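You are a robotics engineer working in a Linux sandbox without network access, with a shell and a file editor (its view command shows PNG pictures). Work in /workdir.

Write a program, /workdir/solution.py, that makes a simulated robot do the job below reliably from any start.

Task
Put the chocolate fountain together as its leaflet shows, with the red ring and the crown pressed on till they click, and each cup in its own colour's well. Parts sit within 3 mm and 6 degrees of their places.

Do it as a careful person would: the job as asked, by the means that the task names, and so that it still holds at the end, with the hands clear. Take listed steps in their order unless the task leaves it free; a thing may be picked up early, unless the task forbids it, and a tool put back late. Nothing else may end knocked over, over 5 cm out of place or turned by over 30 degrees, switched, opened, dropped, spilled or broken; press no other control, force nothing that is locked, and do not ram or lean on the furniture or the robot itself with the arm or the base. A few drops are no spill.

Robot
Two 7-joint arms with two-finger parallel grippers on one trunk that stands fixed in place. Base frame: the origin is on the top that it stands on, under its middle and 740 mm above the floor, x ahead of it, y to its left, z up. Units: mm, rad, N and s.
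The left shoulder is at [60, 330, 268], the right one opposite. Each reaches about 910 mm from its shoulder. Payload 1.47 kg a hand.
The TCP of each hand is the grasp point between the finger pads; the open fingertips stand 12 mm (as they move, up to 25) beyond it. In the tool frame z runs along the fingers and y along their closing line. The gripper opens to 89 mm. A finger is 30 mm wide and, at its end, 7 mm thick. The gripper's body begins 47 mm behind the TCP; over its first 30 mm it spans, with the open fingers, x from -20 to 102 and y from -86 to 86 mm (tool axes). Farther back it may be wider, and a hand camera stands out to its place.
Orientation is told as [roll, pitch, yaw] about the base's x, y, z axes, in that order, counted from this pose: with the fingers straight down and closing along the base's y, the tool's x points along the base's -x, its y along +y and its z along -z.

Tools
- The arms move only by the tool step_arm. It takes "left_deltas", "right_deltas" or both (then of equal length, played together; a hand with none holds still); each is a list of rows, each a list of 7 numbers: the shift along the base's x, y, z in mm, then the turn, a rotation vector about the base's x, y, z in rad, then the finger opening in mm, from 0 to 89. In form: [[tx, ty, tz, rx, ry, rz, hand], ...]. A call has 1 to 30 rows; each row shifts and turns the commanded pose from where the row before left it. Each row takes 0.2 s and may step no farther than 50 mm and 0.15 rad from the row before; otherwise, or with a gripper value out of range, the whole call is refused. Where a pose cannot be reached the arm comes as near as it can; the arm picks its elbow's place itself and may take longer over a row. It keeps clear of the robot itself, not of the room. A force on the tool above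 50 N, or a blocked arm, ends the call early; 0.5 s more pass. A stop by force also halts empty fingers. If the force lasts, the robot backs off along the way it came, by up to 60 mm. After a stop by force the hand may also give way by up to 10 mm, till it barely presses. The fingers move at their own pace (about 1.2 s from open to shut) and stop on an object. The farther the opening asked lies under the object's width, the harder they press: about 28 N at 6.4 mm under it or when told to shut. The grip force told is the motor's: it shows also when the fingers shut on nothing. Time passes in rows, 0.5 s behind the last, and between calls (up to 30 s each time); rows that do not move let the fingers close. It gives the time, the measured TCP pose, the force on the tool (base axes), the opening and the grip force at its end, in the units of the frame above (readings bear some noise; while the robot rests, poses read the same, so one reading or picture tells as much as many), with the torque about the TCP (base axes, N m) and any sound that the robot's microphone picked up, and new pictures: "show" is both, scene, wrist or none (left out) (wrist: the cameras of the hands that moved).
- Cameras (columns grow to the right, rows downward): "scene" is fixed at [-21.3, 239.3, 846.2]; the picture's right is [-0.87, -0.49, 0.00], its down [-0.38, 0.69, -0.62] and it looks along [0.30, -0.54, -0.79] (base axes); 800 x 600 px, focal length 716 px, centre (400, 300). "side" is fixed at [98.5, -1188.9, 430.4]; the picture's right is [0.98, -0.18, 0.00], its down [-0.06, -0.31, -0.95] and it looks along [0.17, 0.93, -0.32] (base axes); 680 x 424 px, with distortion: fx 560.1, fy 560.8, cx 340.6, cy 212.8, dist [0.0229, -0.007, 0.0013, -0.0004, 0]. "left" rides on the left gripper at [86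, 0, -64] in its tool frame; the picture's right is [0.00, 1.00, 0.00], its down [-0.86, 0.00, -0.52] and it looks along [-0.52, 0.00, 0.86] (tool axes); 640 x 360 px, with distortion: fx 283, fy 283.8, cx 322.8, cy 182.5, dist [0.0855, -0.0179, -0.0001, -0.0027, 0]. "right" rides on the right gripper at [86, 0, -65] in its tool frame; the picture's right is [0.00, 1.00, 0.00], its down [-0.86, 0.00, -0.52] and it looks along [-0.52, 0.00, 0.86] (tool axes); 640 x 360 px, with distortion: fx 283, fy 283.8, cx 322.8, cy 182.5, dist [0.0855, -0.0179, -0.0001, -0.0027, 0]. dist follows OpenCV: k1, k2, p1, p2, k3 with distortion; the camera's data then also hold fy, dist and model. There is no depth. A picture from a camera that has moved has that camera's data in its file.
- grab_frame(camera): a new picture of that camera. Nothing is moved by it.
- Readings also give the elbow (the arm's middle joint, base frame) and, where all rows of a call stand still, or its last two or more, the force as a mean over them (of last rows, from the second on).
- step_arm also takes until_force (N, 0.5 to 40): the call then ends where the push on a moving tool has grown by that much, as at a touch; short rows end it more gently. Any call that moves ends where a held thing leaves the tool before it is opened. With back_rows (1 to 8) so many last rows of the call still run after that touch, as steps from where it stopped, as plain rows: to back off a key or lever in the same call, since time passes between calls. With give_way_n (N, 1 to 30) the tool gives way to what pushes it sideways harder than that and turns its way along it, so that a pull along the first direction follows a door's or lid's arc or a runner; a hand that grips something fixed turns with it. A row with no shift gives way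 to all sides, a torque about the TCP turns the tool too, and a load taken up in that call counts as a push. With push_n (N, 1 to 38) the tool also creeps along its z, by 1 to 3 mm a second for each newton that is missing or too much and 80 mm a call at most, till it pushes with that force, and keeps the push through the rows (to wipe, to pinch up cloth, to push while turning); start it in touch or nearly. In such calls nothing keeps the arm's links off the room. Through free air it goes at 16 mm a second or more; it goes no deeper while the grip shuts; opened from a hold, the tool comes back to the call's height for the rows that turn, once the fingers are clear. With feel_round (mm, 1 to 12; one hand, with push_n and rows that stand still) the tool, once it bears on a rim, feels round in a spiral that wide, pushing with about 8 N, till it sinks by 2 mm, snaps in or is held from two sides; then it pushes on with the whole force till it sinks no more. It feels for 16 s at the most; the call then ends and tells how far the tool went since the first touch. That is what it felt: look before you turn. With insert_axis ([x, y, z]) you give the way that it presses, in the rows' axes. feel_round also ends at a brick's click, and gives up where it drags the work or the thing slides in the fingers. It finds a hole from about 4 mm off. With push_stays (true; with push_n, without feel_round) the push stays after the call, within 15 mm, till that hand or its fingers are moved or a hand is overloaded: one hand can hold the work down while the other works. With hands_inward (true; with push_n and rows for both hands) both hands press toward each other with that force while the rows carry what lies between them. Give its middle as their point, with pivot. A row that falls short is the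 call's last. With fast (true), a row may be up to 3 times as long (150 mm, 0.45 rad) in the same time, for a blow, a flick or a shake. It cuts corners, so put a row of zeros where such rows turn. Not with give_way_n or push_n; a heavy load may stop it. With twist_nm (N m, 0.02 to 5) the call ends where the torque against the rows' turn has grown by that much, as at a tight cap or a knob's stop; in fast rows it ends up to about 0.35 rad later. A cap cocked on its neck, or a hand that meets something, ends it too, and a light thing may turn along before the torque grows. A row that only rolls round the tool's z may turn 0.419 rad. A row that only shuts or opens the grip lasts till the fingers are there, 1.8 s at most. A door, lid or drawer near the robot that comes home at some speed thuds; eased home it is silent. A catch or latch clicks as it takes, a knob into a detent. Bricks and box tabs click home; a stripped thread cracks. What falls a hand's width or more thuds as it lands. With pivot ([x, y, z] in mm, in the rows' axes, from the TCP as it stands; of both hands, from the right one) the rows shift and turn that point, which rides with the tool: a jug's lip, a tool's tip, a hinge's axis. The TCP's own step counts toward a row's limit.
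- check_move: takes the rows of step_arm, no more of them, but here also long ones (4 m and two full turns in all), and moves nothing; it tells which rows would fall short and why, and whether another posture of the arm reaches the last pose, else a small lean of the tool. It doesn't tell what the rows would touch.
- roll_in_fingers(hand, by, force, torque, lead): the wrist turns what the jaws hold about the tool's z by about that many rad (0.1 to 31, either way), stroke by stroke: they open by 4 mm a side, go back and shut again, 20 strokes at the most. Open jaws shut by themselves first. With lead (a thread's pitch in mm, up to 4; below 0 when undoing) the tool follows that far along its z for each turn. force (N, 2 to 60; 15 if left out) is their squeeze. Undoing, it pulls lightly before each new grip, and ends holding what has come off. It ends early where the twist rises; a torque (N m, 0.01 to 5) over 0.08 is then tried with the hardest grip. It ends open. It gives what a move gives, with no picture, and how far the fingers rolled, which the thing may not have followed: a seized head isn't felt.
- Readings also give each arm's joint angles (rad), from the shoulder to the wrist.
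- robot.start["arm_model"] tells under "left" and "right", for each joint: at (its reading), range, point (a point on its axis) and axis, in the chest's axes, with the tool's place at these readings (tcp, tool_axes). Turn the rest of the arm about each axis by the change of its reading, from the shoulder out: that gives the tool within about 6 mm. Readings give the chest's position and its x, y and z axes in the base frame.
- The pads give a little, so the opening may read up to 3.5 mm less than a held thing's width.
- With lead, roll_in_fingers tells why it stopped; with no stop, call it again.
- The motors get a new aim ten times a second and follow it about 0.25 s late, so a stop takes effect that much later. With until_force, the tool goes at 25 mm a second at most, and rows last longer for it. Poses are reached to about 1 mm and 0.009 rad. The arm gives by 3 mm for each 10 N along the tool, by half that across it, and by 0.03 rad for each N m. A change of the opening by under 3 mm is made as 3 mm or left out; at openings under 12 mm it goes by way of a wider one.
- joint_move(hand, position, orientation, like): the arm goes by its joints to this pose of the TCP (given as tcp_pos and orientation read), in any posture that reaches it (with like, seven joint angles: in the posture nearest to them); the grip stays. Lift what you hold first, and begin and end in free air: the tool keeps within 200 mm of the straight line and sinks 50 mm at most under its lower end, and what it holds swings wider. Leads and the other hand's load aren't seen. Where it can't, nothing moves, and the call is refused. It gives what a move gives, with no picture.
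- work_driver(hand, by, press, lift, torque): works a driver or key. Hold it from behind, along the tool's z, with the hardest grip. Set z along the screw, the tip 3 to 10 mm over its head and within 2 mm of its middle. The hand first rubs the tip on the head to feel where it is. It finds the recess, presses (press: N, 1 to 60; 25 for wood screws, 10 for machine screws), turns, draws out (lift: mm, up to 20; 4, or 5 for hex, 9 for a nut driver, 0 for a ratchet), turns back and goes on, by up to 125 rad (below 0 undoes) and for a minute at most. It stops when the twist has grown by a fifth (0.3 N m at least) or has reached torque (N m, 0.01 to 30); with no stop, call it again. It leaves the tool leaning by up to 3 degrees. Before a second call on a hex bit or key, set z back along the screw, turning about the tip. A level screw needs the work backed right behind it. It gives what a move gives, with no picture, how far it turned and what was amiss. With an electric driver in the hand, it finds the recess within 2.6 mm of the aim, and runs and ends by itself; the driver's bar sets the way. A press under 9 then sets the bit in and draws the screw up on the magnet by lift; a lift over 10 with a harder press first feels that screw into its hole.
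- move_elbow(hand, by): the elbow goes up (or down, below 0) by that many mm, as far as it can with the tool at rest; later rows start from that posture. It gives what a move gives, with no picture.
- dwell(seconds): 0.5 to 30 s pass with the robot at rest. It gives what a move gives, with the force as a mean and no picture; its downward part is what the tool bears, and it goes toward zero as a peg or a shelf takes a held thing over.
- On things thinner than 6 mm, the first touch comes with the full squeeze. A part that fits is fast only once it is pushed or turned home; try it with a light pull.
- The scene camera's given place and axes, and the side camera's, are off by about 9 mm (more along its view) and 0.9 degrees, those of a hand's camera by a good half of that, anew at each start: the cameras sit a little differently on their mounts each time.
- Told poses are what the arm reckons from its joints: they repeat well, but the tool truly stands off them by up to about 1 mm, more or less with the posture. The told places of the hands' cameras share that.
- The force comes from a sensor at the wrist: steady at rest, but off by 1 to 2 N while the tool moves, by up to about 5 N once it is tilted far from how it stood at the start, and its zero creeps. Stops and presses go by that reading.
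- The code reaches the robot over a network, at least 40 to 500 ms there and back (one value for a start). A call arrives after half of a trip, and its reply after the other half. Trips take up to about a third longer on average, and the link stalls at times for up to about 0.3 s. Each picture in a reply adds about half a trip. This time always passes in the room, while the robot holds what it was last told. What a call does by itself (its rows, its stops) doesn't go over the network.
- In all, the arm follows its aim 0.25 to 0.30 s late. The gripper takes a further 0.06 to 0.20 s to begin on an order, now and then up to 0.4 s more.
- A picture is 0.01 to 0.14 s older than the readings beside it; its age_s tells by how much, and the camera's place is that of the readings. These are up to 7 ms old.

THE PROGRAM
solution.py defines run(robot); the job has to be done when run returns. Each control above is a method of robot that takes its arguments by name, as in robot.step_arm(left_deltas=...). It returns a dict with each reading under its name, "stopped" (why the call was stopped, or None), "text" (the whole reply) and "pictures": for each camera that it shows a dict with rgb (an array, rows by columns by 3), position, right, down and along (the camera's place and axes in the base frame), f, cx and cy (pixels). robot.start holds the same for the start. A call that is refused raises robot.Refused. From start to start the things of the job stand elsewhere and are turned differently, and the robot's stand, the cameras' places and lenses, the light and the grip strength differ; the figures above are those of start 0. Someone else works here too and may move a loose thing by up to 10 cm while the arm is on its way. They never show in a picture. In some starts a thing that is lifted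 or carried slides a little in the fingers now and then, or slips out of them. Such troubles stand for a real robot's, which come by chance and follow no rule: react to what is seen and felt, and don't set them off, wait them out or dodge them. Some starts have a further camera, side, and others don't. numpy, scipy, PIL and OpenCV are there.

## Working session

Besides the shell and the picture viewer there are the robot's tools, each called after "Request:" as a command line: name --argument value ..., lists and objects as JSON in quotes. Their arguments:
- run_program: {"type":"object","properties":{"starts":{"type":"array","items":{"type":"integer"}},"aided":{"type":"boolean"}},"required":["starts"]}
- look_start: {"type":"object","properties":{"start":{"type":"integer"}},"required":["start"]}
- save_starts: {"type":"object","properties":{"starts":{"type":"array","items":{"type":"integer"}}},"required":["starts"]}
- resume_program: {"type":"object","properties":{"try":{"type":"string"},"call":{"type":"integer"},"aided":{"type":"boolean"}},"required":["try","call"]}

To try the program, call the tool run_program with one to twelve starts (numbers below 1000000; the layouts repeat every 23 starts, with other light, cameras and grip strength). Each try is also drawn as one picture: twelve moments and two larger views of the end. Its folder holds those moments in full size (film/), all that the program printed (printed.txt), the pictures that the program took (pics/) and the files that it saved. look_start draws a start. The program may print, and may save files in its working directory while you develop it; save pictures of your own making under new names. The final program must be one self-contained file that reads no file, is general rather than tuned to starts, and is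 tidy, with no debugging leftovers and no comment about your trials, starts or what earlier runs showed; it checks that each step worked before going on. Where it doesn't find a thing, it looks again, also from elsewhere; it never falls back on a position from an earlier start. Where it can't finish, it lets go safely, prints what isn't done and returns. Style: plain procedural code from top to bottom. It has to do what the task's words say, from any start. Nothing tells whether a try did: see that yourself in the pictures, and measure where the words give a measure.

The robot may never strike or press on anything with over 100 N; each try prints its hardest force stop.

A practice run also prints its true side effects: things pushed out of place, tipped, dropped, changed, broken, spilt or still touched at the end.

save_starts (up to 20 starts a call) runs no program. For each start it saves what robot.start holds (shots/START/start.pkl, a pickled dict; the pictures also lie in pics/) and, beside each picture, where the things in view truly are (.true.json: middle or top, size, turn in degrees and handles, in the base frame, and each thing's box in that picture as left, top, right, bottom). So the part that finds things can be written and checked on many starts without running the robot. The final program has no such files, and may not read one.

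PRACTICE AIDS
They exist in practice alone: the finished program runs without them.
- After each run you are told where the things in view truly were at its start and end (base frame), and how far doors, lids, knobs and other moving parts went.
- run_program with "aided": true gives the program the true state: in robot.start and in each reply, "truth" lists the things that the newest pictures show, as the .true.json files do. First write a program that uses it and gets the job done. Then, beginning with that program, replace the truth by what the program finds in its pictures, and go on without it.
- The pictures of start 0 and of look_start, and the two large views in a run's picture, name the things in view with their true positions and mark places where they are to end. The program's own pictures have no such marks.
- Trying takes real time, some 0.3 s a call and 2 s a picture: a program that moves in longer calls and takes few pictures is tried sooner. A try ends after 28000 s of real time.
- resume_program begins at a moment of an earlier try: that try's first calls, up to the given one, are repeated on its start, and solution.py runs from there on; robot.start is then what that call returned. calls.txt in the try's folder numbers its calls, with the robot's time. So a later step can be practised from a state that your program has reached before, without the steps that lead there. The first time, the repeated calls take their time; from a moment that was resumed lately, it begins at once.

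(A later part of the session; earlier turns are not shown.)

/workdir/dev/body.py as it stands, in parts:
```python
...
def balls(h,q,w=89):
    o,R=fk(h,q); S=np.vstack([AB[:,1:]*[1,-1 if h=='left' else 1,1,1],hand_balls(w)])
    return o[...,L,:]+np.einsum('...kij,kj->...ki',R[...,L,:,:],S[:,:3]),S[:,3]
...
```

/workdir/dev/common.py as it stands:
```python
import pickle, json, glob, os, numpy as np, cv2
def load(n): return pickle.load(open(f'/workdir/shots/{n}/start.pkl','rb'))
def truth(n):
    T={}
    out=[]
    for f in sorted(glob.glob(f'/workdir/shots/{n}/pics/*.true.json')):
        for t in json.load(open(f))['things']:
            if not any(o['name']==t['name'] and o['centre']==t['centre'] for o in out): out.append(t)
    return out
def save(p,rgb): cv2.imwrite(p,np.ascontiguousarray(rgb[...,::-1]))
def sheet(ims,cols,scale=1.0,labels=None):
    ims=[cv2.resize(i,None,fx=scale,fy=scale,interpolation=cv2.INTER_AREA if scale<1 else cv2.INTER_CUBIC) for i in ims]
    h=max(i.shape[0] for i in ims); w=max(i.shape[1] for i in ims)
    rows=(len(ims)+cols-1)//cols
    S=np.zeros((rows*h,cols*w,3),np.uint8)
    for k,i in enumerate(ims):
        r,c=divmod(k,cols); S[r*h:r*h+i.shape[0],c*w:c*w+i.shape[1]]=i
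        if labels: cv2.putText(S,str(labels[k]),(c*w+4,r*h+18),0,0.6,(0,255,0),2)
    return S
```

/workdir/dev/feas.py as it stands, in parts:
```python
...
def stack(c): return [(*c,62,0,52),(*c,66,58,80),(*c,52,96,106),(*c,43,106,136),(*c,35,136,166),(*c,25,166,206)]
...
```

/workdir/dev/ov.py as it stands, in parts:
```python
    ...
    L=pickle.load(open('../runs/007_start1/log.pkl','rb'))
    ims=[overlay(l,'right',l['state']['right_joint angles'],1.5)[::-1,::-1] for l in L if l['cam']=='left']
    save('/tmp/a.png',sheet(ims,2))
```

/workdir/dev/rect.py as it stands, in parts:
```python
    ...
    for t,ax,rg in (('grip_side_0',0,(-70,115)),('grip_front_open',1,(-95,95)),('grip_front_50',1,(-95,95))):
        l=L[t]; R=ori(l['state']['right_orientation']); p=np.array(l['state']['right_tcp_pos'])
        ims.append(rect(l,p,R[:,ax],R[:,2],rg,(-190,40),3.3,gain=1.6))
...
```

```bash
mkdir -p /workdir/src; cd /workdir/src; cat > a_motion.py <<'E'
"""Assemble the chocolate fountain with the right arm and its hand camera. Units: mm, rad, N."""
import cv2
import numpy as np
from scipy.optimize import least_squares
from scipy.spatial.transform import Rotation

UP = np.array([0.0, 0.0, 1.0])
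FINGERS_DOWN = np.diag([-1.0, 1.0, -1.0])

# ---------------------------------------------------------------- the arm

SHOULDER = {"left": np.array([60.0, 330, 268]), "right": np.array([60.0, -330, 268])}
MIRROR = {"left": np.array([-1, 1, -1, 1, -1, 1, -1]), "right": np.ones(7)}
UPPER_ARM = np.array([52.5, 0, 293])
FOREARM = np.array([-77.5, 0, 342.5])
WRIST_TO_TCP = np.array([-76, 0, 246.8])
JOINT_LOW = np.array([-2.95, -1.75, -2.95, 0.3, -2.95, -1.55, -2.92])
JOINT_HIGH = np.array([2.95, 1.75, 2.95, 3.0, 2.95, 2.9, 2.92])
# Capsules round the links: link, one end, other end, radius.
CAPSULES = [
    (0, (0, 0, -260), (0, 0, -130), 55),
    (1, (0, 5, -108), (0, -8, 0), 56), (1, (0, 0, -40), (0, 31, 0), 52),
    (2, (0, 76, 0), (0, 74, 100), 52), (2, (0, 60, 105), (0, 0, 110), 48), (2, (0, 0, 40), (0, 0, 170), 44),
    (3, (0, 0, 170), (52, 5, 293), 46),
    (4, (0, 5, 0), (0, -70, 0), 43), (4, (0, -65, 0), (-70, -50, 70), 36), (4, (-77, 0, 90), (-77, 0, 170), 42),
    (5, (0, 0, -170), (0, -55, -70), 38), (5, (0, -55, -70), (0, -55, 0), 32),
    (6, (0, -40, 0), (5, 7, 0), 42), (6, (0, 0, 0), (-76, 0, 0), 38), (6, (-76, 0, -10), (-76, 0, 80), 39),
]
ARM_BALLS = np.array([(link, *point, radius) for link, a, b, radius in CAPSULES
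                      for point in np.linspace(a, b, int(np.linalg.norm(np.subtract(a, b)) / 32) + 2)])
ARM_LINK = ARM_BALLS[:, 0].astype(int)
SELF_MARGIN = 15

state = {}


def turn(axis, angle):
    """Rotation matrices about the x (0), y (1) or z (2) axis."""
    angle = np.asarray(angle, float)
    i, j = (axis + 1) % 3, (axis + 2) % 3
    out = np.zeros(angle.shape + (3, 3))
    out[..., axis, axis] = 1
    out[..., i, i] = out[..., j, j] = np.cos(angle)
    out[..., j, i] = np.sin(angle)
    out[..., i, j] = -np.sin(angle)
    return out


def link_frames(q, hand="right"):
    """Origins and axes of the foot, the six links and the tool."""
    q = np.asarray(q, float) * MIRROR[hand] + [0, 0, 0, 0, 0, 0, np.pi]
    axes = [turn(2, 0 * q[..., 0])]
    for j in range(7):
        axes.append(axes[-1] @ turn(1 if j % 2 else 2, q[..., j]))
    shoulder = SHOULDER[hand] + 0 * q[..., :3]
    elbow = shoulder + axes[3] @ UPPER_ARM
    wrist = elbow + axes[4] @ FOREARM
    tcp = wrist + axes[6] @ WRIST_TO_TCP
    return np.stack([shoulder] * 4 + [elbow, wrist, wrist, tcp], -2), np.stack(axes, -3)


def postures(tcp, axes):
    """Postures of the right arm for each of these tool poses, with the index of the pose that each reaches."""
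    q7 = np.linspace(-2.85, 2.85, 58)
    link6 = axes[:, None] @ turn(2, -q7 - np.pi)
    d = np.einsum("nkji,nj->nki", link6, SHOULDER["right"] - tcp) + WRIST_TO_TCP
    a, b = np.linalg.norm(UPPER_ARM), np.linalg.norm(FOREARM)
    bend = np.arccos(UPPER_ARM[2] / a) + np.arccos(FOREARM[2] / b)
    found = []
    with np.errstate(invalid="ignore"):
        q4 = np.arccos(((d * d).sum(-1) - a * a - b * b) / (2 * a * b)) + bend
        u = -FOREARM - turn(1, -q4) @ UPPER_ARM
        roll = np.arcsin(-d[..., 1] / u[..., 0])
        for q5 in (roll, np.pi - roll):
            q6 = np.arctan2(u[..., 0] * np.cos(q5), u[..., 2]) - np.arctan2(d[..., 0], d[..., 2])
            m = link6 @ turn(1, -q6) @ turn(2, -q5) @ turn(1, -q4)
            for s in (1, -1):
                found.append(np.stack([np.arctan2(s * m[..., 1, 2], s * m[..., 0, 2]), s * np.arccos(m[..., 2, 2]),
                                       np.arctan2(s * m[..., 2, 1], -s * m[..., 2, 0]), q4, q5, q6, q7 + 0 * q4], -1))
        q = (np.concatenate(found, 1) + np.pi) % (2 * np.pi) - np.pi
    allowed = ((q > JOINT_LOW) & (q < JOINT_HIGH)).all(-1)
    return q[allowed], np.nonzero(allowed)[0]


def follow(q, shift):
    """The postures after the tool has been shifted with the least motion of the joints."""
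    steps = int(np.abs(shift).max() / 15) + 1
    goal = link_frames(q)[0][:, 7] + shift
    for left in range(steps, 0, -1):
        origins, axes = link_frames(q)
        spin = np.stack([axes[:, j + 1, :, 1 if j % 2 else 2] for j in range(7)], 1)
        jacobian = np.concatenate([np.cross(spin, origins[:, 7:] - origins[:, 1:]), 300 * spin], -1)
        wanted = np.hstack([(goal - origins[:, 7]) / left, 0 * goal])[..., None]
        q = q + (jacobian @ np.linalg.solve(jacobian.swapaxes(1, 2) @ jacobian + 10 * np.eye(6), wanted))[..., 0]
    return q


def tip_reach(opening):
    """How far the fingertips stand beyond the TCP."""
    return np.sqrt(55 ** 2 - (opening / 2 - 9) ** 2) - 30


def finger_balls(opening):
    tip, y = tip_reach(opening), opening / 2
    one = [(x, y + 3.5, tip - z, 3.5) for x in (-12, 0, 12) for z in (3, 13, 24, 36)]
    one += [(0, y + 5.5, tip - z, 7) for z in (17, 29, 41)] + [(x, y + 3, tip - 52, 7) for x in (-8, 8)]
    return np.vstack([one, np.array(one) * [1, -1, 1, 1]])


def palm_balls(opening):
    tip, y = tip_reach(opening), opening / 2
    side = [(0, y + 17, tip - 55, 9), (0, y + 31, tip - 72, 13), (0, y + 18, tip - 83, 10), (-9, 39, -58, 10),
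            (9, 39, -58, 10), (0, 28, -69, 22), (0, 22, -95, 28), (0, 13, -125, 33)]
    middle = [(0, 0, -69, 22), (-37, 0, -88, 20), (-37, 0, -103, 20), (89, 0, -73, 17), (70, 0, -97, 10),
              (52, 0, -108, 10), (0, 0, -160, 39)]
    return np.vstack([side, np.array(side) * [1, -1, 1, 1], middle])


def carried(balls, origin, axes):
    """Balls given in a moving frame, in the base frame."""
    centres = origin[..., None, :] + balls[:, :3] @ axes.swapaxes(-1, -2)
    return np.concatenate([centres, balls[:, 3:] + 0 * centres[..., :1]], -1)


def arm_balls(q, hand="right"):
    origins, axes = link_frames(q, hand)
    local = ARM_BALLS[:, 1:] * [1, -1 if hand == "left" else 1, 1, 1]
    return np.concatenate([carried(local[ARM_LINK == k], origins[..., k, :], axes[..., k, :, :]) for k in range(7)], -2)


def gap_between(a, b):
    """Least gap between two sets of balls."""
    a, b = a.astype(np.float32), b.astype(np.float32)
    p, q = a[..., :3], b[..., :3]
    square = (p * p).sum(-1)[..., None] + (q * q).sum(-1)[..., None, :] - 2 * p @ q.swapaxes(-1, -2)
    return (np.sqrt(np.abs(square)) - a[..., 3:] - b[..., None, :, 3]).min((-1, -2))


def gap_to_room(balls, cylinders):
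    """Least gap from balls to upright cylinders (x, y, radius, top) and to the leaflets."""
    x, y, z, radius = np.moveaxis(balls.astype(np.float32), -1, 0)
    gap = np.full(x.shape, 999, np.float32)
    for cx, cy, r, top in np.array(cylinders, np.float32).reshape(-1, 4):
        side, over = np.hypot(x - cx, y - cy) - r, z - top
        gap = np.minimum(gap, np.where((side > 0) & (over > 0), np.hypot(side, over), np.maximum(side, over)))
    for foot_x, foot_y, half_width in state["leaflets"]:
        face = (foot_x - x) * 0.85 + z * 0.53
        gap = np.minimum(gap, np.maximum(np.maximum(face, z - 270), np.abs(y - foot_y) - half_width))
        gap = np.minimum(gap, np.maximum(foot_x + 160 - x, z - 380))
    return (gap - radius).min(-1)


def hand_clearance(tcp, axes, opening, cylinders, load=None):
    """Clearance of the hand and what it holds; the palm has to stay well above the table as well."""
    palm, fingers = carried(palm_balls(opening), tcp, axes), carried(finger_balls(opening), tcp, axes)
    gap = np.minimum(gap_to_room(palm, cylinders), gap_to_room(fingers, cylinders) + 6)
    if load is not None:
        gap = np.minimum(gap, gap_to_room(carried(load, tcp, axes), cylinders))
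    return np.minimum(gap, (palm[..., 2] - palm[..., 3]).min(-1) - 8)


def arm_clearance(q, opening, cylinders, load=None):
    """Clearance of the right arm from the room, from itself and from the left arm."""
    origins, axes = link_frames(q)
    arm = arm_balls(q)
    hand = np.vstack([palm_balls(opening), finger_balls(opening)[::3]] + ([] if load is None else [load]))
    hand = carried(hand, origins[:, 7], axes[:, 7])
    moving = arm[:, ARM_LINK >= 2]
    wrist = np.concatenate([arm[:, ARM_LINK == 6], hand], 1)
    own = np.min([gap_between(arm[:, ARM_LINK <= 3], wrist), gap_between(arm[:, ARM_LINK <= 2], arm[:, ARM_LINK == 5]),
                  gap_between(arm[:, ARM_LINK <= 1], arm[:, ARM_LINK == 4])], 0)
    other = gap_between(np.concatenate([moving[:, ::2], hand[:, :23]], 1), state["left arm"])
    limits = np.minimum(q - JOINT_LOW, JOINT_HIGH - q).min(-1)
    return np.min([gap_to_room(moving, cylinders) - 12, (moving[..., 2] - moving[..., 3]).min(-1) - 35,
                   own - SELF_MARGIN, other - 35, 8 + 200 * limits], 0)


def best_posture(axes, lines, opening, cylinders, enough, penalty=0):
    """Of several tool orientations, each with its line of points, the one that the arm follows most freely.

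    Returns its clearance, its index, and the postures along its line."""
    room = hand_clearance(lines, axes[:, None], opening, cylinders).min(1)
    penalty = penalty + 0 * room
    kept = np.argsort(penalty - np.minimum(room, enough))[:60]
    q, index = postures(lines[kept, 0], axes[kept])
    if not len(q):
        return -999, 0, None
    index = kept[index]
    awkward = 0.5 * np.abs(q - joints()).sum(1) + np.abs(q[:, [2, 4]]).sum(1)
    cost = 0.5 * awkward + penalty[index]
    gap = np.minimum(room[index], arm_clearance(q, opening, cylinders))
    kept = np.argsort(cost - np.minimum(gap, enough))[:150]
    path, index, gap, cost = [q[kept]], index[kept], gap[kept], cost[kept]
    for k in range(1, lines.shape[1]):
        path.append(follow(path[-1], lines[index, k] - lines[index, k - 1]))
        missed = np.linalg.norm(link_frames(path[-1])[0][:, 7] - lines[index, k], axis=1)
        gap = np.where(missed < 4, np.minimum(gap, arm_clearance(path[-1], opening, cylinders)), -999)
    best = np.argmin(cost - np.minimum(gap, enough))
    return gap[best], index[best], np.array(path)[:, best]


# ---------------------------------------------------------------- moving

def joints():
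    return np.array(state["reading"]["right_joint angles"], float)


def tool_pose(hand="right"):
    reading = state["reading"]
    return (np.array(reading[hand + "_tcp_pos"], float),
            Rotation.from_euler("xyz", reading[hand + "_orientation"]).as_matrix() @ FINGERS_DOWN)


def rows_for(shift, spin, opening, step):
    count = int(max(np.linalg.norm(shift) / step, np.linalg.norm(spin) / 0.1)) + 1
    return [[*(np.r_[shift, spin] / count).tolist(), float(opening)]] * count


def play(robot, rows, hand="right", **options):
    """Plays rows; tells whether they ran to their end."""
    for k in range(0, len(rows), 30):
        state["reading"] = robot.step_arm(**{hand + "_deltas": rows[k:k + 30]}, **options)
        state["heard"] += state["reading"]["text"].count("click")
        if state["reading"]["stopped"]:
            return False
    return True


def move_to(robot, tcp, axes=None, step=25, **options):
    """Moves the right tool in a straight line; tells whether nothing stopped it."""
    here, here_axes = tool_pose()
    spin = np.zeros(3) if axes is None else Rotation.from_matrix(axes @ here_axes.T).as_rotvec()
    return play(robot, rows_for(tcp - here, spin, state["opening"], step), **options)


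def settle_at(robot, tcp, axes):
    """Corrects the tool's pose till the readings agree with it."""
    for _ in range(3):
        here, here_axes = tool_pose()
        if np.linalg.norm(here - tcp) < 0.5 and np.abs(here_axes - axes).max() < 0.005:
            break
        move_to(robot, tcp, axes, step=10)
    return np.linalg.norm(tool_pose()[0] - tcp) < 2


def set_opening(robot, opening):
    state["opening"] = opening
    play(robot, [[0, 0, 0, 0, 0, 0, float(opening)]])


def park_left_arm(robot):
    here = tool_pose("left")[0]
    lift = np.array([0, 0, max(380 - here[2], 0)])
    away = np.array([300, 430, 380]) - here - lift
    play(robot, rows_for(lift, np.zeros(3), 89, 40) + rows_for(away, np.zeros(3), 89, 40), "left")
    q = state["reading"]["left_joint angles"]
    state["left arm"] = np.vstack([arm_balls(q, "left"), carried(palm_balls(89), *tool_pose("left"))])[::2]


def route_clearance(route, cylinders, load):
    """Clearance along a route through joint space; more is asked of its middle than of its ends."""
    q = np.vstack([np.linspace(a, b, int(np.abs(b - a).max() / 0.07) + 2) for a, b in zip(route, route[1:])])
    origins, axes = link_frames(q)
    tcp, opening = origins[:, 7], state["reading"]["right_gripper_width"]
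    from_ends = np.minimum(*(np.linalg.norm(origins[:, 4:] - origins[k, 4:], axis=-1).max(1) for k in (0, -1)))
    hand = hand_clearance(tcp, axes[:, 7], opening, cylinders, load)
    arm = arm_clearance(q, opening, cylinders, load)
    low = carried(finger_balls(opening) if load is None else load, tcp, axes[:, 7])
    height = (low[..., 2] - low[..., 3]).min(1)
    slack = np.inf
    for gap, wanted in ((hand, 35), (arm, 10), (height, 150)):
        floor = min(gap[0], gap[-1], wanted) - 3
        slack = min(slack, (gap - np.minimum(floor + 0.15 * np.maximum(from_ends - 40, 0), wanted - 3)).min())
    return slack


def travel(robot, goal, cylinders, load=None):
    """Goes to a posture by a clear route through joint space."""
    start = joints()
    random = np.random.default_rng(state["reading"]["clock"].__hash__() % 1000)
    route, slack = [start, goal], route_clearance([start, goal], cylinders, load)
    for k in range(400):
        if slack >= 0:
            break
        spread = min(0.15 + k / 100, 1.0)
        if k % 2 and len(route) > 2:
            vias = [via + random.normal(0, 0.12, 7) for via in route[1:-1]]
        else:
            vias = [start + t * (goal - start) + random.normal(0, spread, 7)
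                    for t in ([0.5] if k % 4 else [0.25, 0.75])]
        trial = [start, *np.clip(vias, JOINT_LOW, JOINT_HIGH), goal]
        trial_slack = route_clearance(trial, cylinders, load)
        if trial_slack > slack:
            route, slack = trial, trial_slack
    if slack < -8:
        return False
    for a, b in zip(route, route[1:]):
        for q in np.linspace(a, b, int(np.abs(b - a)[:6].max() / 0.9) + 2)[1:]:
            origins, axes = link_frames(q)
            orientation = Rotation.from_matrix(axes[7] @ FINGERS_DOWN).as_euler("xyz")
            try:
                state["reading"] = robot.joint_move(hand="right", position=origins[7].tolist(),
                                                    orientation=orientation.tolist(), like=q.tolist())
            except robot.Refused:
                return False
            if state["reading"]["stopped"]:
                return False
    return True
E
cd /workdir/dev; cat > /tmp/v.py <<'E'
import sys,time; sys.path[:0]=['/workdir/dev','/workdir/src']
from a_motion import *
from common import load
s=load(8); state.update(reading=s,leaflets=[(487,-430,210)],heard=0)
q=[0.,0,0,1.5,0,1.5,-2.5]; state['left arm']=arm_balls(q,'left')[::2]
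yaw=np.radians(np.arange(0,360,10)); A=turn(2,yaw)@FINGERS_DOWN
cyl=[(-20,0,70,600),(261,-318,62,52),(317,-532,27,136),(395,-586,13,122),(201,-528,20,34)]
t=time.time()
lines=np.array([64,-532,36.])+np.array([0,50,100,160])[:,None]*UP+0*A[:,None,:,2]
g,i,P=best_posture(A,lines,70,cyl,20); print(g,i,P.round(2),time.time()-t)
t=time.time(); print(route_clearance([joints(),P[-1]],cyl,None),time.time()-t)
print(link_frames(P)[0][:,7].round(1))
E
python3 /tmp/v.py
```

```text
26.696609497070312 25 [[ 0.21 -0.66 -1.43  2.82  2.07 -0.76  1.65]
 [ 0.05 -0.78 -1.2   2.77  2.22 -0.96  1.54]
 [-0.02 -0.86 -1.04  2.7   2.34 -1.13  1.48]
 [-0.04 -0.92 -0.89  2.58  2.45 -1.31  1.43]] 0.1258852481842041
19.696609497070312 0.002701282501220703
[[  64.  -532.    36. ]
 [  63.8 -531.7   86.2]
 [  63.7 -531.4  136.3]
 [  63.7 -531.2  196.4]]
```

```bash
cd /workdir; cat > dev/x.py <<'E'
import sys,pickle; sys.path[:0]=['/workdir/dev','/workdir/src']
from a_motion import *
LOG=[]
def snap(robot,tag,cam='right'):
    r=robot.grab_frame(camera=cam); p=dict(r['pictures'][cam]); p.update(tag=tag,cam=cam,state={k:v for k,v in state['reading'].items() if k!='pictures'},truth=r.get('truth'))
    LOG.append(p); pickle.dump(LOG,open('log.pkl','wb'))
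    return p
def tell(tag):
    r=state['reading']; extra=[l for l in r['text'].split('\n') if not l.startswith(('left','right_','chest','clock'))]
    print(tag,r['clock'],r['right_tcp_pos'],r['right_orientation'],'F',r['right_force'],'T',r['right_wrist_torque'],'w',r['right_gripper_width'],r['right_finger_force'],r['stopped'],extra)
def tru(p,name):
    print('   truth',[(t['name'],t['centre'],t.get('tilt'),t.get('yaw'),t.get('foot_top_z')) for t in p['truth'] or [] if name in t['name']])
YAW=np.radians(np.arange(0,360,10)); A=turn(2,YAW)@FINGERS_DOWN
def station(robot,p,hs,opening,cyl,load=None,tcyl=None):
    lines=np.array(p,float)+np.array(hs)[:,None]*UP+0*A[:,None,:,2]
    g,i,P=best_posture(A,lines,opening,cyl,15); print('plan',round(float(g),1),i,P[-1].round(2))
    ok=travel(robot,P[-1],tcyl or cyl,load); print('travel',ok,(joints()-P[-1]).round(2))
    assert ok
    settle_at(robot,lines[i,-1],A[i]); return A[i]
E
cat > solution.py <<'E'
import sys; sys.path.insert(0,'/workdir/dev')
from x import *
def run(robot):
    state.update(reading=robot.start,leaflets=[(487,-430,210),(487,310,210)],heard=0,opening=89)
    park_left_arm(robot)
    B=np.array([261.45,-317.7])
    T={'bowl':(190.2,-45,66,28),'ring':(231.7,-170,22,10),'auger':(395.5,-586.5,13,122),'tower':(316.7,-532.1,27,136),'large':(62.8,-533.1,52,27),'medium':(366,-158.2,43,27),'small':(415.5,-274,35,27),'crown':(373.2,-360.8,25,24),'cup':(200.7,-528.6,20,34),'cup2':(420,-510,20,34),'cup3':(318,-459,20,34)}
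    G={'bowl':(42,6,52),'ring':(44,1.5,68),'auger':(25.6,55,75),'tower':(40.6,88,55.75),'large':(54.5,15,114),'medium':(48.5,15,126.5),'small':(43,15,156),'crown':(49.5,6,181)}
    top=87
    for n,(w,tip,seat) in G.items():
        x,y,r,h=T.pop(n); cyl=list(T.values())+[(-20,0,70,600)]; stack=[(*B,66,max(80,top))]
        z=tip+tip_reach(w); set_opening(robot,w+16)
        R=station(robot,(x,y,z),[0,60,120,180],w+16,cyl+stack)
        move_to(robot,np.array([x,y,z+25])); settle_at(robot,np.array([x,y,z+25]),R)
        move_to(robot,np.array([x,y,z]),step=5,until_force=8); tell(n+' down')
        settle_at(robot,np.array([x,y,z]),R)
        set_opening(robot,w-10); tell('grip'); snap(robot,n+' grip')
        move_to(robot,np.array([x,y,z+180])); tell('lift'); tru(snap(robot,n+' lift'),n)
        load=np.array([(0,0,z-k,min(r,30)) for k in np.arange(10,h+9,20)])
        R=station(robot,(*B,seat+z),[0,(top-seat)/2,top-seat+15,top-seat+60],w+10,cyl,load,cyl+stack)
        p=np.array([*B,top+4+z]); move_to(robot,p); settle_at(robot,p,R); tell('above'); tru(snap(robot,n+' above'),n)
        ok=move_to(robot,np.array([*B,seat+z-(4 if n!='large' else 0)]),step=2,until_force=6); tell('insert'); print('   bottom at',tool_pose()[0][2]-z)
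        tru(snap(robot,n+' in'),n)
        if n in('ring','crown') or tool_pose()[0][2]-z>seat+3:
            play(robot,[[0,0,0,0,0,0,w-10]]*8,push_n=20,feel_round=4); tell('feel'); print('   bottom at',tool_pose()[0][2]-z)
            tru(snap(robot,n+' felt'),n)
        set_opening(robot,w+10); tell('open')
        top={'auger':199,'crown':206}.get(n,top)
        move_to(robot,np.array([*B,top+70])); tru(snap(robot,n+' left'),'')
E
echo ok
```

```text
ok
```

Request:
run_program --starts '[100]' --aided true

```text
start 100: the program crashed; ended at 28 s after 22 calls; force stops 0; side effects: fountain bowl is still touched; picture: runs/011_start100/film.png
truly, at the start (base frame, mm): fountain base middle [235.0, -316.0, 44.0], turned -92.0 degrees; fountain bowl middle [191.0, -45.0, 14.0], turned -177.0 degrees; fountain auger middle [395.0, -586.0, 61.0], turned -97.0 degrees; fountain tower middle [317.0, -531.0, 68.0], turned -5.0 degrees; large fountain tier middle [64.0, -532.0, 14.0], turned -169.0 degrees; medium fountain tier middle [366.0, -158.0, 14.0], turned -73.0 degrees; small fountain tier middle [416.0, -273.0, 14.0], turned -92.0 degrees; topping cup middle [201.0, -528.0, 17.0], turned -35.0 degrees; topping cup middle [420.0, -509.0, 17.0], turned 52.0 degrees; topping cup middle [318.0, -458.0, 17.0], turned -84.0 degrees; sealing ring middle [231.0, -170.0, 5.0], turned -175.0 degrees; fountain crown middle [373.0, -360.0, 12.0], turned -99.0 degrees; lid middle [720.0, -20.0, 354.0], turned 170.0 degrees; salad oil bottle middle [720.0, -20.0, 259.0], turned 170.0 degrees; spinner crank middle [714.0, -200.0, 288.0], turned to 0.0 degrees (shut 0.0, open 360.0); bee guard middle [412.0, 70.0, 7.0], turned -90.0 degrees
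truly, at the end (base frame, mm): fountain base middle [235.0, -316.0, 44.0], turned -92.0 degrees; fountain bowl middle [324.0, 56.0, 352.0], turned 148.0 degrees; fountain auger middle [395.0, -586.0, 61.0], turned -97.0 degrees; fountain tower middle [317.0, -531.0, 68.0], turned -5.0 degrees; large fountain tier middle [64.0, -532.0, 14.0], turned -169.0 degrees; medium fountain tier middle [366.0, -158.0, 14.0], turned -73.0 degrees; small fountain tier middle [416.0, -273.0, 14.0], turned -92.0 degrees; topping cup middle [201.0, -528.0, 17.0], turned -35.0 degrees; topping cup middle [420.0, -509.0, 17.0], turned 52.0 degrees; topping cup middle [318.0, -458.0, 17.0], turned -84.0 degrees; sealing ring middle [231.0, -170.0, 5.0], turned -175.0 degrees; fountain crown middle [373.0, -360.0, 12.0], turned -99.0 degrees; feeder flower middle [356.0, 62.0, 5.0], turned -39.0 degrees; bee guard middle [412.0, 70.0, 7.0], turned -90.0 degrees; feeder flower middle [355.0, 122.0, 5.0], turned -56.0 degrees; perch ring middle [230.0, 130.0, 12.0], turned -90.0 degrees
truly, parts that move: spinner crank turns from 0 (shut) to 360 (open) degrees: 0 at the start, 0 to 0 on the way, 0 at the end
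plan 46.1 15 [ 1.02 -0.53  0.11  2.58  0.07  1.09  1.61]
travel True [-0.04 -0.    0.04  0.    0.02 -0.   -0.02]
bowl down 19.6 [190.6, -45.3, 30.1] [0.005, 0.0, 2.618] F [0.0, 0.0, 0.0] T [0.01, 0.01, 0.0] w 58.0 0.1 None ["right joints allow a turn about the tool's z of: [1.396, -4.712]"]
grip 23.6 [191.2, -44.2, 30.0] [0.004, 0.0, 2.618] F [0.1, -0.2, -0.1] T [0.09, -0.01, 0.0] w 41.9 26.1 None ["right joints allow a turn about the tool's z of: [1.396, -4.712]"]
lift 26.0 [190.2, -45.3, 209.8] [0.004, -0.002, 2.618] F [-0.2, -0.3, -1.7] T [0.05, -0.03, -0.01] w 41.9 26.2 None ["right joints allow a turn about the tool's z of: [2.269, -5.76]"]
   truth [('fountain bowl', [190.0, -46.0, 194.0], 0, -177.0, [180.0, 208.0])]
plan 42.6 33 [ 1.43 -0.75 -0.89  2.6   2.52 -1.15  1.49]
travel False [-0.35  0.15  0.74 -0.02 -1.57  1.51  0.02]
Traceback (most recent call last):
  File "solution.py", line 20, in run
    R=station(robot,(*B,seat+z),[0,(top-seat)/2,top-seat+15,top-seat+60],w+10,cyl,load,cyl+stack)
  File "/workdir/dev/x.py", line 18, in station
    assert ok
           ^^
AssertionError
```

```bash
cd /workdir; cat runs/011_start100/calls.txt | tail -8; ls runs/011_start100 runs/011_start100/film
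```

```text
14 20.5 s step_arm
15 21.3 s step_arm
16 22.2 s step_arm
17 23.6 s step_arm
18 23.7 s grab_frame
19 26.0 s step_arm
20 26.1 s grab_frame
21 28.2 s joint_move
runs/011_start100:
calls.txt
film
film.png
log.pkl
pics
printed.txt
solution.py

runs/011_start100/film:
00_0s.png
01_5s.png
02_5s.png
03_11s.png
04_11s.png
05_16s.png
06_16s.png
07_21s.png
08_21s.png
09_28s.png
10_28s.png
11_28s.png
```

View /workdir/runs/011_start100/film.png

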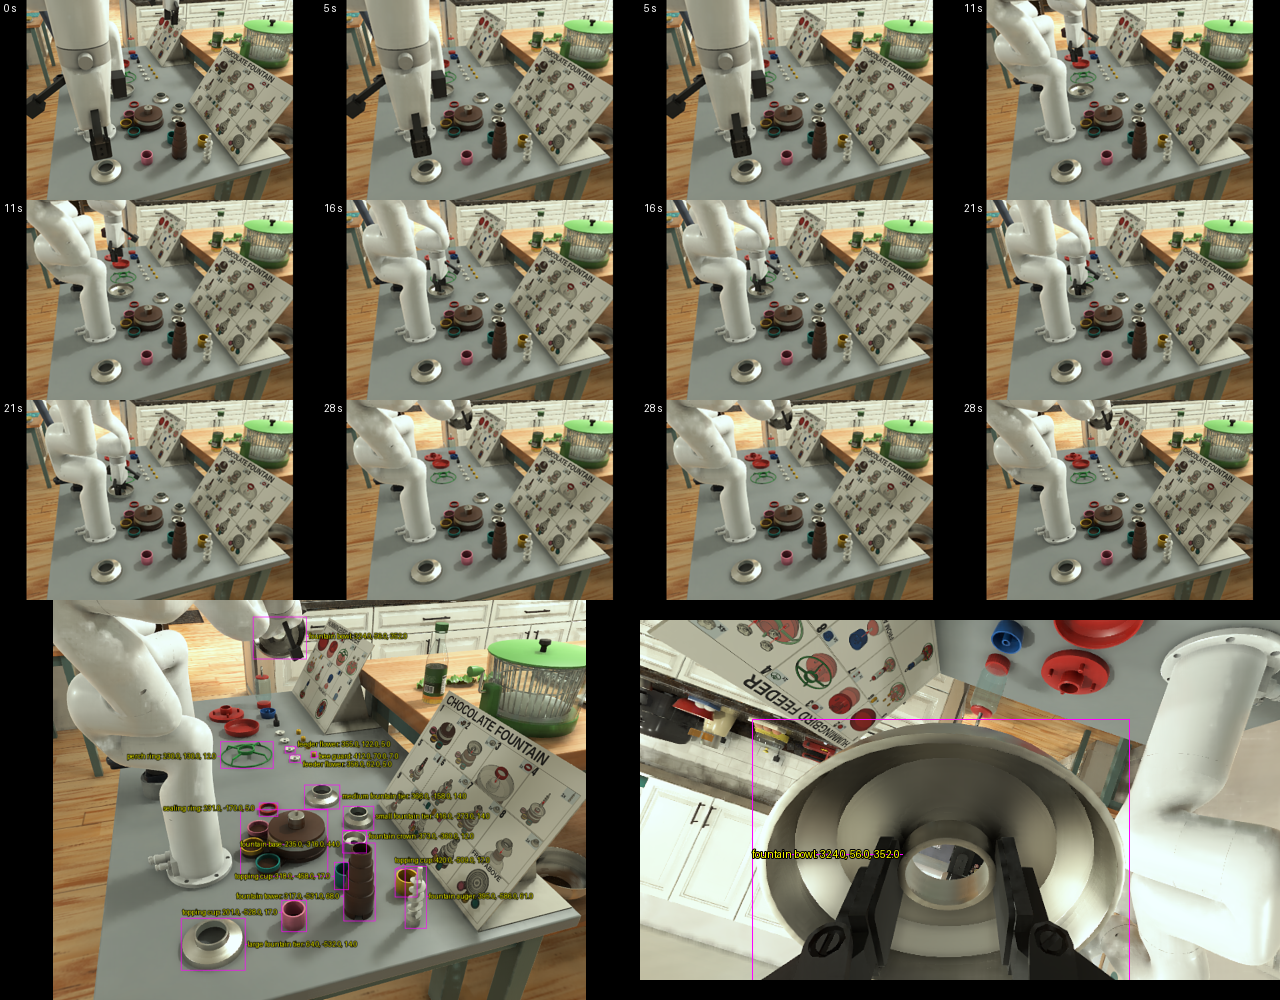

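```bash
cd /workdir/dev; cat > /tmp/v.py <<'E'
import sys,time; sys.path[:0]=['/workdir/dev','/workdir/src']
import a_motion
from a_motion import *
from common import load
s=load(8); state.update(reading=s,leaflets=[],heard=0)
state['left arm']=arm_balls([0.,0,0,1.5,0,1.5,-2.5],'left')[::2]
JOINT_HIGH[3]=3.15
yaw=np.radians(np.arange(0,360,10)); A=turn(2,yaw)@FINGERS_DOWN
for d in (130,152,175,200,230):
  for z in (35,80,150,230,350):
    q,i=postures(np.tile([60+d,-330,z],(36,1)),A)
    g=arm_clearance(q,60,[])
    o=f'{d} {z}'
    for m in ((abs(q[:,4])<0.5),(abs(q[:,4])<1.5),(abs(q[:,4])>1.5)):
        m=m&(abs(q[:,2])<1.6)
        if m.any():
            k=np.where(m,np.minimum(g,30)-abs(q[:,4])*.1-abs(q[:,6])*.1,-999).argmax(); o+=f' | {g[k]:.0f} {q[k].round(2)}'
    print(o)
E
python3 /tmp/v.py
```

```text
130 35 | 14 [ 0.78 -0.24 -0.6   2.93  2.81 -0.43 -1.95]
130 80 | 15 [ 0.56 -0.42 -0.4   2.9   2.88 -0.64  2.85]
130 150 | 13 [ 0.36 -1.59 -0.34  3.13 -0.34  1.6   1.05] | 13 [ 0.36 -1.59 -0.34  3.13 -0.34  1.6   1.05] | 12 [ 0.52 -0.62 -0.32  2.8   2.92 -0.95 -2.05]
130 230 | 22 [ 0.03 -1.4  -0.02  2.88 -0.02  1.66  0.55] | 22 [ 0.03 -1.4  -0.02  2.88 -0.02  1.66  0.55] | 17 [ 0.75 -0.77 -0.37  2.64  2.87 -1.26 -2.05]
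130 350 | 63 [-0.06 -1.19  0.02  2.47  0.02  1.86 -0.05] | 63 [-0.06 -1.19  0.02  2.47  0.02  1.86 -0.05]
152 35 | 34 [ 1.44 -0.44 -1.1   2.94  2.34 -0.56 -1.35]
152 80 | 32 [ 1.49 -0.87 -1.03  2.95  2.23 -0.98 -1.15]
152 150 | 22 [ 0.5  -1.47 -0.49  3.08 -0.49  1.53 -0.05] | 28 [ 0.78 -1.64 -0.68  3.04 -0.69  1.71 -0.15] | 30 [ 0.95 -0.65 -0.6   2.76  2.72 -0.99 -1.75]
152 230 | 35 [-0.06 -1.29  0.04  2.86  0.04  1.57 -0.05] | 35 [-0.06 -1.29  0.04  2.86  0.04  1.57 -0.05] | 31 [ 1.39 -0.99 -0.64  2.63  2.61 -1.42 -1.35]
152 350 | 82 [-0.07 -1.12  0.03  2.46  0.03  1.8  -0.05] | 82 [-0.07 -1.12  0.03  2.46  0.03  1.8  -0.05] | 9 [-0.71 -0.66  0.32  2.23 -2.94 -1.54 -1.85]
175 35 | 32 [ 1.67 -0.67 -1.32  2.92  2.07 -0.76 -0.05]
175 80 | 16 [ 0.85 -1.71 -1.18  3.11 -1.19  1.72  0.65] | 33 [ 1.68 -1.1  -1.19  2.91  2.05 -1.2   0.05]
175 150 | 30 [ 0.47 -1.28 -0.48  3.04 -0.47  1.37  0.25] | 31 [ 0.53 -1.31 -0.53  3.03 -0.52  1.4  -0.05] | 31 [ 1.63 -1.14 -0.94  2.79  2.29 -1.36 -0.05]
175 230 | 56 [-0.06 -1.17  0.04  2.83  0.04  1.48 -0.05] | 56 [-0.06 -1.17  0.04  2.83  0.04  1.48 -0.05] | 34 [ 1.47 -0.97 -0.74  2.58  2.55 -1.42  0.05]
175 350 | 103 [-0.07 -1.04  0.03  2.44  0.03  1.74 -0.05] | 103 [-0.07 -1.04  0.03  2.44  0.03  1.74 -0.05] | 13 [ 0.77 -0.6  -0.4   2.18  2.92 -1.52 -0.25]
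200 35 | 25 [ 0.93 -1.49 -1.46  3.07 -1.45  1.5   2.25] | 36 [ 1.81 -1.12 -1.46  2.88  1.8  -1.17 -0.05]
200 80 | 12 [ 0.33 -0.87 -0.5   3.13 -0.5   0.88  0.15] | 31 [ 0.95 -1.54 -1.2   3.03 -1.2   1.58  0.15] | 32 [ 1.8  -1.34 -1.28  2.85  1.91 -1.43 -0.05]
200 150 | 37 [-0.06 -1.01  0.06  3.01  0.06  1.14 -0.05] | 37 [-0.06 -1.01  0.06  3.01  0.06  1.14 -0.05] | 39 [ 1.71 -1.16 -1.03  2.72  2.22 -1.4  -0.05]
200 230 | 80 [-0.07 -1.04  0.05  2.79  0.04  1.4  -0.05] | 80 [-0.07 -1.04  0.05  2.79  0.04  1.4  -0.05] | 33 [ 1.55 -0.96 -0.83  2.52  2.48 -1.43  0.05]
200 350 | 126 [-0.08 -0.95  0.04  2.41  0.03  1.68 -0.05] | 126 [-0.08 -0.95  0.04  2.41  0.03  1.68 -0.05] | 17 [-0.84 -0.53  0.48  2.12 -2.9  -1.5  -2.35]
230 35 | 24 [ 0.4  -0.42 -0.57  3.07 -0.5   0.48 -1.95] | 32 [ 0.73 -0.56 -1.01  3.03 -0.88  0.62  0.05] | 66 [ 1.86 -1.09 -1.52  2.76  1.81 -1.15  0.05]
230 80 | 30 [ 0.37 -0.67 -0.49  3.04 -0.44  0.76 -0.05] | 30 [ 0.37 -0.67 -0.49  3.04 -0.44  0.76 -0.05] | 37 [ 1.84 -1.29 -1.34  2.74  1.89 -1.4   0.05]
230 150 | 51 [-0.07 -0.83  0.07  2.93  0.06  1.04 -0.05] | 51 [-0.07 -0.83  0.07  2.93  0.06  1.04 -0.05] | 45 [ 1.75 -1.1  -1.12  2.62  2.19 -1.37  0.05]
230 230 | 91 [-0.07 -0.9   0.06  2.73  0.05  1.31 -0.05] | 91 [-0.07 -0.9   0.06  2.73  0.05  1.31 -0.05] | 42 [ 1.57 -0.86 -0.93  2.42  2.47 -1.38 -0.05]
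230 350 | 138 [-0.08 -0.85  0.05  2.36  0.04  1.62 -0.05] | 138 [-0.08 -0.85  0.05  2.36  0.04  1.62 -0.05] | 20 [-0.95 -0.45  0.61  2.03 -2.89 -1.49 -2.85]
```

```bash
cd /workdir; python3 - <<'E'
s=open('src/a_motion.py').read()
s=s.replace("""            except robot.Refused:
                return False""","""            except robot.Refused as why:
                print("refused", why, joints().round(2), q.round(2))
                return False""")
open('src/a_motion.py','w').write(s)
E
cp solution.py dev/mech1.py
cat > solution.py <<'E'
import sys; sys.path.insert(0,'/workdir/dev')
from x import *
def jm(robot,q):
    o,a=link_frames(q); e=Rotation.from_matrix(a[7]@FINGERS_DOWN).as_euler('xyz')
    try:
        state['reading']=robot.joint_move(hand='right',position=o[7].tolist(),orientation=e.tolist(),like=q.tolist()); tell('jm'); print('  ',q.round(2),(joints()-q).round(2))
    except robot.Refused as why: print('refused',why,joints().round(2),q.round(2),o[7].round(),e.round(2))
def run(robot):
    state.update(reading=robot.start,leaflets=[(487,-430,210),(487,310,210)],heard=0,opening=32)
    print(robot.start['text'])
    a=joints(); b=np.array([1.43,-0.75,-0.89,2.6,2.52,-1.15,1.49])
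    for q in np.linspace(a,b,3)[1:]: jm(robot,q)
    a=joints()
    for q in np.linspace(a,b,6)[1:]: jm(robot,q)
    jm(robot,np.array([1.02,-0.53,0.11,2.3,0.07,1.09,1.61]))
    jm(robot,b)
E
```

```text
(no output)
```

Request:
resume_program --try "011_start100" --call 21

```text
start 100: the program ran to its end; ended at 36 s after 9 calls; force stops 0; side effects: fountain bowl is still touched; picture: runs/012_start100/film.png
truly, at the start (base frame, mm): fountain base middle [235.0, -316.0, 44.0], turned -92.0 degrees; fountain bowl middle [191.0, -45.0, 14.0], turned -177.0 degrees; fountain auger middle [395.0, -586.0, 61.0], turned -97.0 degrees; fountain tower middle [317.0, -531.0, 68.0], turned -5.0 degrees; large fountain tier middle [64.0, -532.0, 14.0], turned -169.0 degrees; medium fountain tier middle [366.0, -158.0, 14.0], turned -73.0 degrees; small fountain tier middle [416.0, -273.0, 14.0], turned -92.0 degrees; topping cup middle [201.0, -528.0, 17.0], turned -35.0 degrees; topping cup middle [420.0, -509.0, 17.0], turned 52.0 degrees; topping cup middle [318.0, -458.0, 17.0], turned -84.0 degrees; sealing ring middle [231.0, -170.0, 5.0], turned -175.0 degrees; fountain crown middle [373.0, -360.0, 12.0], turned -99.0 degrees; lid middle [720.0, -20.0, 354.0], turned 170.0 degrees; salad oil bottle middle [720.0, -20.0, 259.0], turned 170.0 degrees; spinner crank middle [714.0, -200.0, 288.0], turned to 0.0 degrees (shut 0.0, open 360.0); bee guard middle [412.0, 70.0, 7.0], turned -90.0 degrees
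truly, at the end (base frame, mm): fountain base middle [235.0, -316.0, 44.0], turned -92.0 degrees; fountain bowl middle [261.0, -316.0, 160.0], turned 4.0 degrees; fountain auger middle [395.0, -586.0, 61.0], turned -97.0 degrees; fountain tower middle [317.0, -531.0, 68.0], turned -5.0 degrees; large fountain tier middle [64.0, -532.0, 14.0], turned -169.0 degrees; medium fountain tier middle [366.0, -158.0, 14.0], turned -73.0 degrees; small fountain tier middle [416.0, -273.0, 14.0], turned -92.0 degrees; topping cup middle [201.0, -528.0, 17.0], turned -35.0 degrees; topping cup middle [420.0, -509.0, 17.0], turned 52.0 degrees; topping cup middle [318.0, -458.0, 17.0], turned -84.0 degrees; sealing ring middle [231.0, -170.0, 5.0], turned -175.0 degrees; fountain crown middle [373.0, -360.0, 12.0], turned -99.0 degrees; fountain leaflet middle [584.0, -430.0, 133.0], turned -90.0 degrees; ant moat middle [350.0, 405.0, 11.0], turned -90.0 degrees; feeder basin middle [245.0, 300.0, 12.0], turned -90.0 degrees; feeder leaflet middle [584.0, 410.0, 133.0], turned -90.0 degrees
truly, parts that move: spinner crank turns from 0 (shut) to 360 (open) degrees: 0 at the start, 0 to 0 on the way, 0 at the end
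clock: 28.2
left_tcp_pos: [300.0, 429.2, 379.8]
left_orientation: [0.002, 0.003, 0.0]
left_force: [-0.1, -0.2, 0.0]
left_wrist_torque: [0.03, -0.02, 0.0]
left_gripper_width: 88.7
left_finger_force: 0.1
left_joint angles: [0.675, -0.946, -0.539, 2.173, -0.445, 1.819, -2.92]
left_elbow: [-87.9, 483.1, 476.0]
right_tcp_pos: [321.8, 43.3, 360.4]
right_orientation: [-0.55, -0.885, 2.025]
right_force: [0.2, -0.3, -2.0]
right_wrist_torque: [0.09, 0.01, 0.03]
right_gripper_width: 41.9
right_finger_force: 26.7
right_joint angles: [1.072, -0.6, -0.15, 2.581, 0.951, 0.36, 1.517]
right_elbow: [8.0, -440.9, 539.1]
chest position: [-0.2, -0.1, 268.2]
chest axes: [[1.0, 0.0, 0.0], [0.0, 1.0, 0.0], [0.0, 0.0, 1.0]]
refused it found no way there; nothing moved [ 1.07 -0.6  -0.15  2.58  0.95  0.36  1.52] [ 1.25 -0.68 -0.52  2.59  1.74 -0.39  1.5 ] [ 461. -166.  312.] [ 0.39 -0.97  0.1 ]
refused it found no way there; nothing moved [ 1.07 -0.6  -0.15  2.58  0.95  0.36  1.52] [ 1.43 -0.75 -0.89  2.6   2.52 -1.15  1.49] [ 261. -317.  177.] [ 0.   -0.   -0.51]
jm 29.8 [407.5, -20.3, 380.6] [-0.333, -1.136, 1.403] F [0.0, -0.1, -1.8] T [0.05, -0.01, 0.01] w 41.9 26.2 None []
   [ 1.14 -0.63 -0.3   2.58  1.26  0.06  1.51] [-0.05  0.01  0.03 -0.    0.02  0.03 -0.01]
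jm 31.0 [458.0, -116.3, 344.9] [0.26, -1.103, 0.424] F [0.4, -0.2, -1.6] T [0.03, 0.03, 0.06] w 41.9 26.3 None []
   [ 1.22 -0.66 -0.45  2.59  1.58 -0.24  1.51] [-0.03  0.01  0.02 -0.    0.01  0.03 -0.01]
jm 32.3 [447.8, -212.0, 273.6] [0.396, -0.797, -0.098] F [0.4, 0.1, -1.6] T [-0.01, 0.05, 0.01] w 41.9 26.3 None []
   [ 1.29 -0.69 -0.59  2.59  1.89 -0.55  1.5 ] [ 0.04 -0.02 -0.03  0.   -0.03 -0.03  0.02]
jm 33.5 [373.5, -281.9, 203.5] [0.257, -0.415, -0.347] F [-0.1, -0.3, -1.1] T [0.03, 0.01, 0.02] w 41.9 26.7 None []
   [ 1.36 -0.72 -0.74  2.6   2.21 -0.85  1.5 ] [-0.05  0.03  0.03 -0.01  0.04  0.03 -0.04]
jm 34.8 [260.5, -316.8, 176.6] [0.004, -0.004, -0.512] F [-0.4, -0.4, -1.2] T [0.05, -0.06, 0.0] w 41.9 26.3 None []
   [ 1.43 -0.75 -0.89  2.6   2.52 -1.15  1.49] [-0.06  0.05  0.02 -0.01  0.04  0.03 -0.06]
refused it found no way there; nothing moved [ 1.37 -0.7  -0.87  2.59  2.56 -1.12  1.43] [ 1.02 -0.53  0.11  2.3   0.07  1.09  1.61] [217.  28. 338.] [-0.28 -0.02  2.63]
jm 35.7 [260.7, -316.8, 176.6] [0.004, -0.005, -0.512] F [-0.5, -0.7, -1.2] T [0.1, -0.07, 0.01] w 41.9 26.4 None []
   [ 1.43 -0.75 -0.89  2.6   2.52 -1.15  1.49] [-0.06  0.05  0.02 -0.01  0.04  0.03 -0.06]
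```

```bash
cd /workdir; python3 - <<'E'
s=open('src/a_motion.py').read()
i=s.index('def travel(')
s=s[:i]+'''def find_route(start, goal, cylinders, load):
    """A clear route through joint space, by way of one or two more postures if need be."""
    random = state["random"]
    route, slack = [start, goal], route_clearance([start, goal], cylinders, load)
    for k in range(1500):
        if slack >= 0:
            break
        if k % 2 and len(route) > 2:
            vias = [via + random.normal(0, 0.1, 7) for via in route[1:-1]]
        else:
            vias = [start + t * (goal - start) + random.normal(0, min(0.15 + k / 300, 0.9), 7)
                    for t in ([0.5] if k % 4 else [0.2, 0.8])]
        trial = [start, *np.clip(vias, JOINT_LOW, JOINT_HIGH), goal]
        trial_slack = route_clearance(trial, cylinders, load)
        if trial_slack > slack:
            route, slack = trial, trial_slack
    if len(route) > 2: print("   route", k, round(float(slack), 1))
    return route if slack > -8 else None


def step_joints(robot, q):
    """One move by the joints; tells whether the arm arrived in that posture."""
    origins, axes = link_frames(q)
    orientation = Rotation.from_matrix(axes[7] @ FINGERS_DOWN).as_euler("xyz")
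    try:
        state["reading"] = robot.joint_move(hand="right", position=origins[7].tolist(),
                                            orientation=orientation.tolist(), like=q.tolist())
    except robot.Refused:
        print("   refused", joints().round(2), q.round(2))
        return False
    if np.abs(joints() - q).max() > 0.15: print("   landed off", (joints() - q).round(2), q.round(2), state["reading"]["stopped"])
    return True


def travel(robot, goal, cylinders, load=None):
    """Goes to a posture in short moves by the joints; plans anew where the arm strays from the route."""
    route = None
    for _ in range(40):
        route = route or find_route(joints(), goal, cylinders, load)
        if route is None:
            return False
        here, target = route[:2]
        length = np.abs(target - here)[:6].max() + 1e-6
        for stride in (0.8, 0.4, 0.55, 0.25, 0.12):
            share = 1 / np.ceil(length / stride)
            route[0] = here + share * (target - here)
            if step_joints(robot, route[0]):
                break
        else:
            return False
        if state["reading"]["stopped"]:
            return False
        if np.abs(joints() - route[0]).max() > 0.3:
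            if share == 1 and len(route) == 2:
                return False
            route = None
        elif share == 1:
            route = route[1:]
            if len(route) == 1:
                return True
    return False
'''
s=s.replace("state = {}",'state = {"random": np.random.default_rng(0)}')
open('src/a_motion.py','w').write(s)
E
sed -i 's/(487,310,210)/(487,410,210)/' dev/mech1.py; cp dev/mech1.py solution.py
```

```text
(no output)
```

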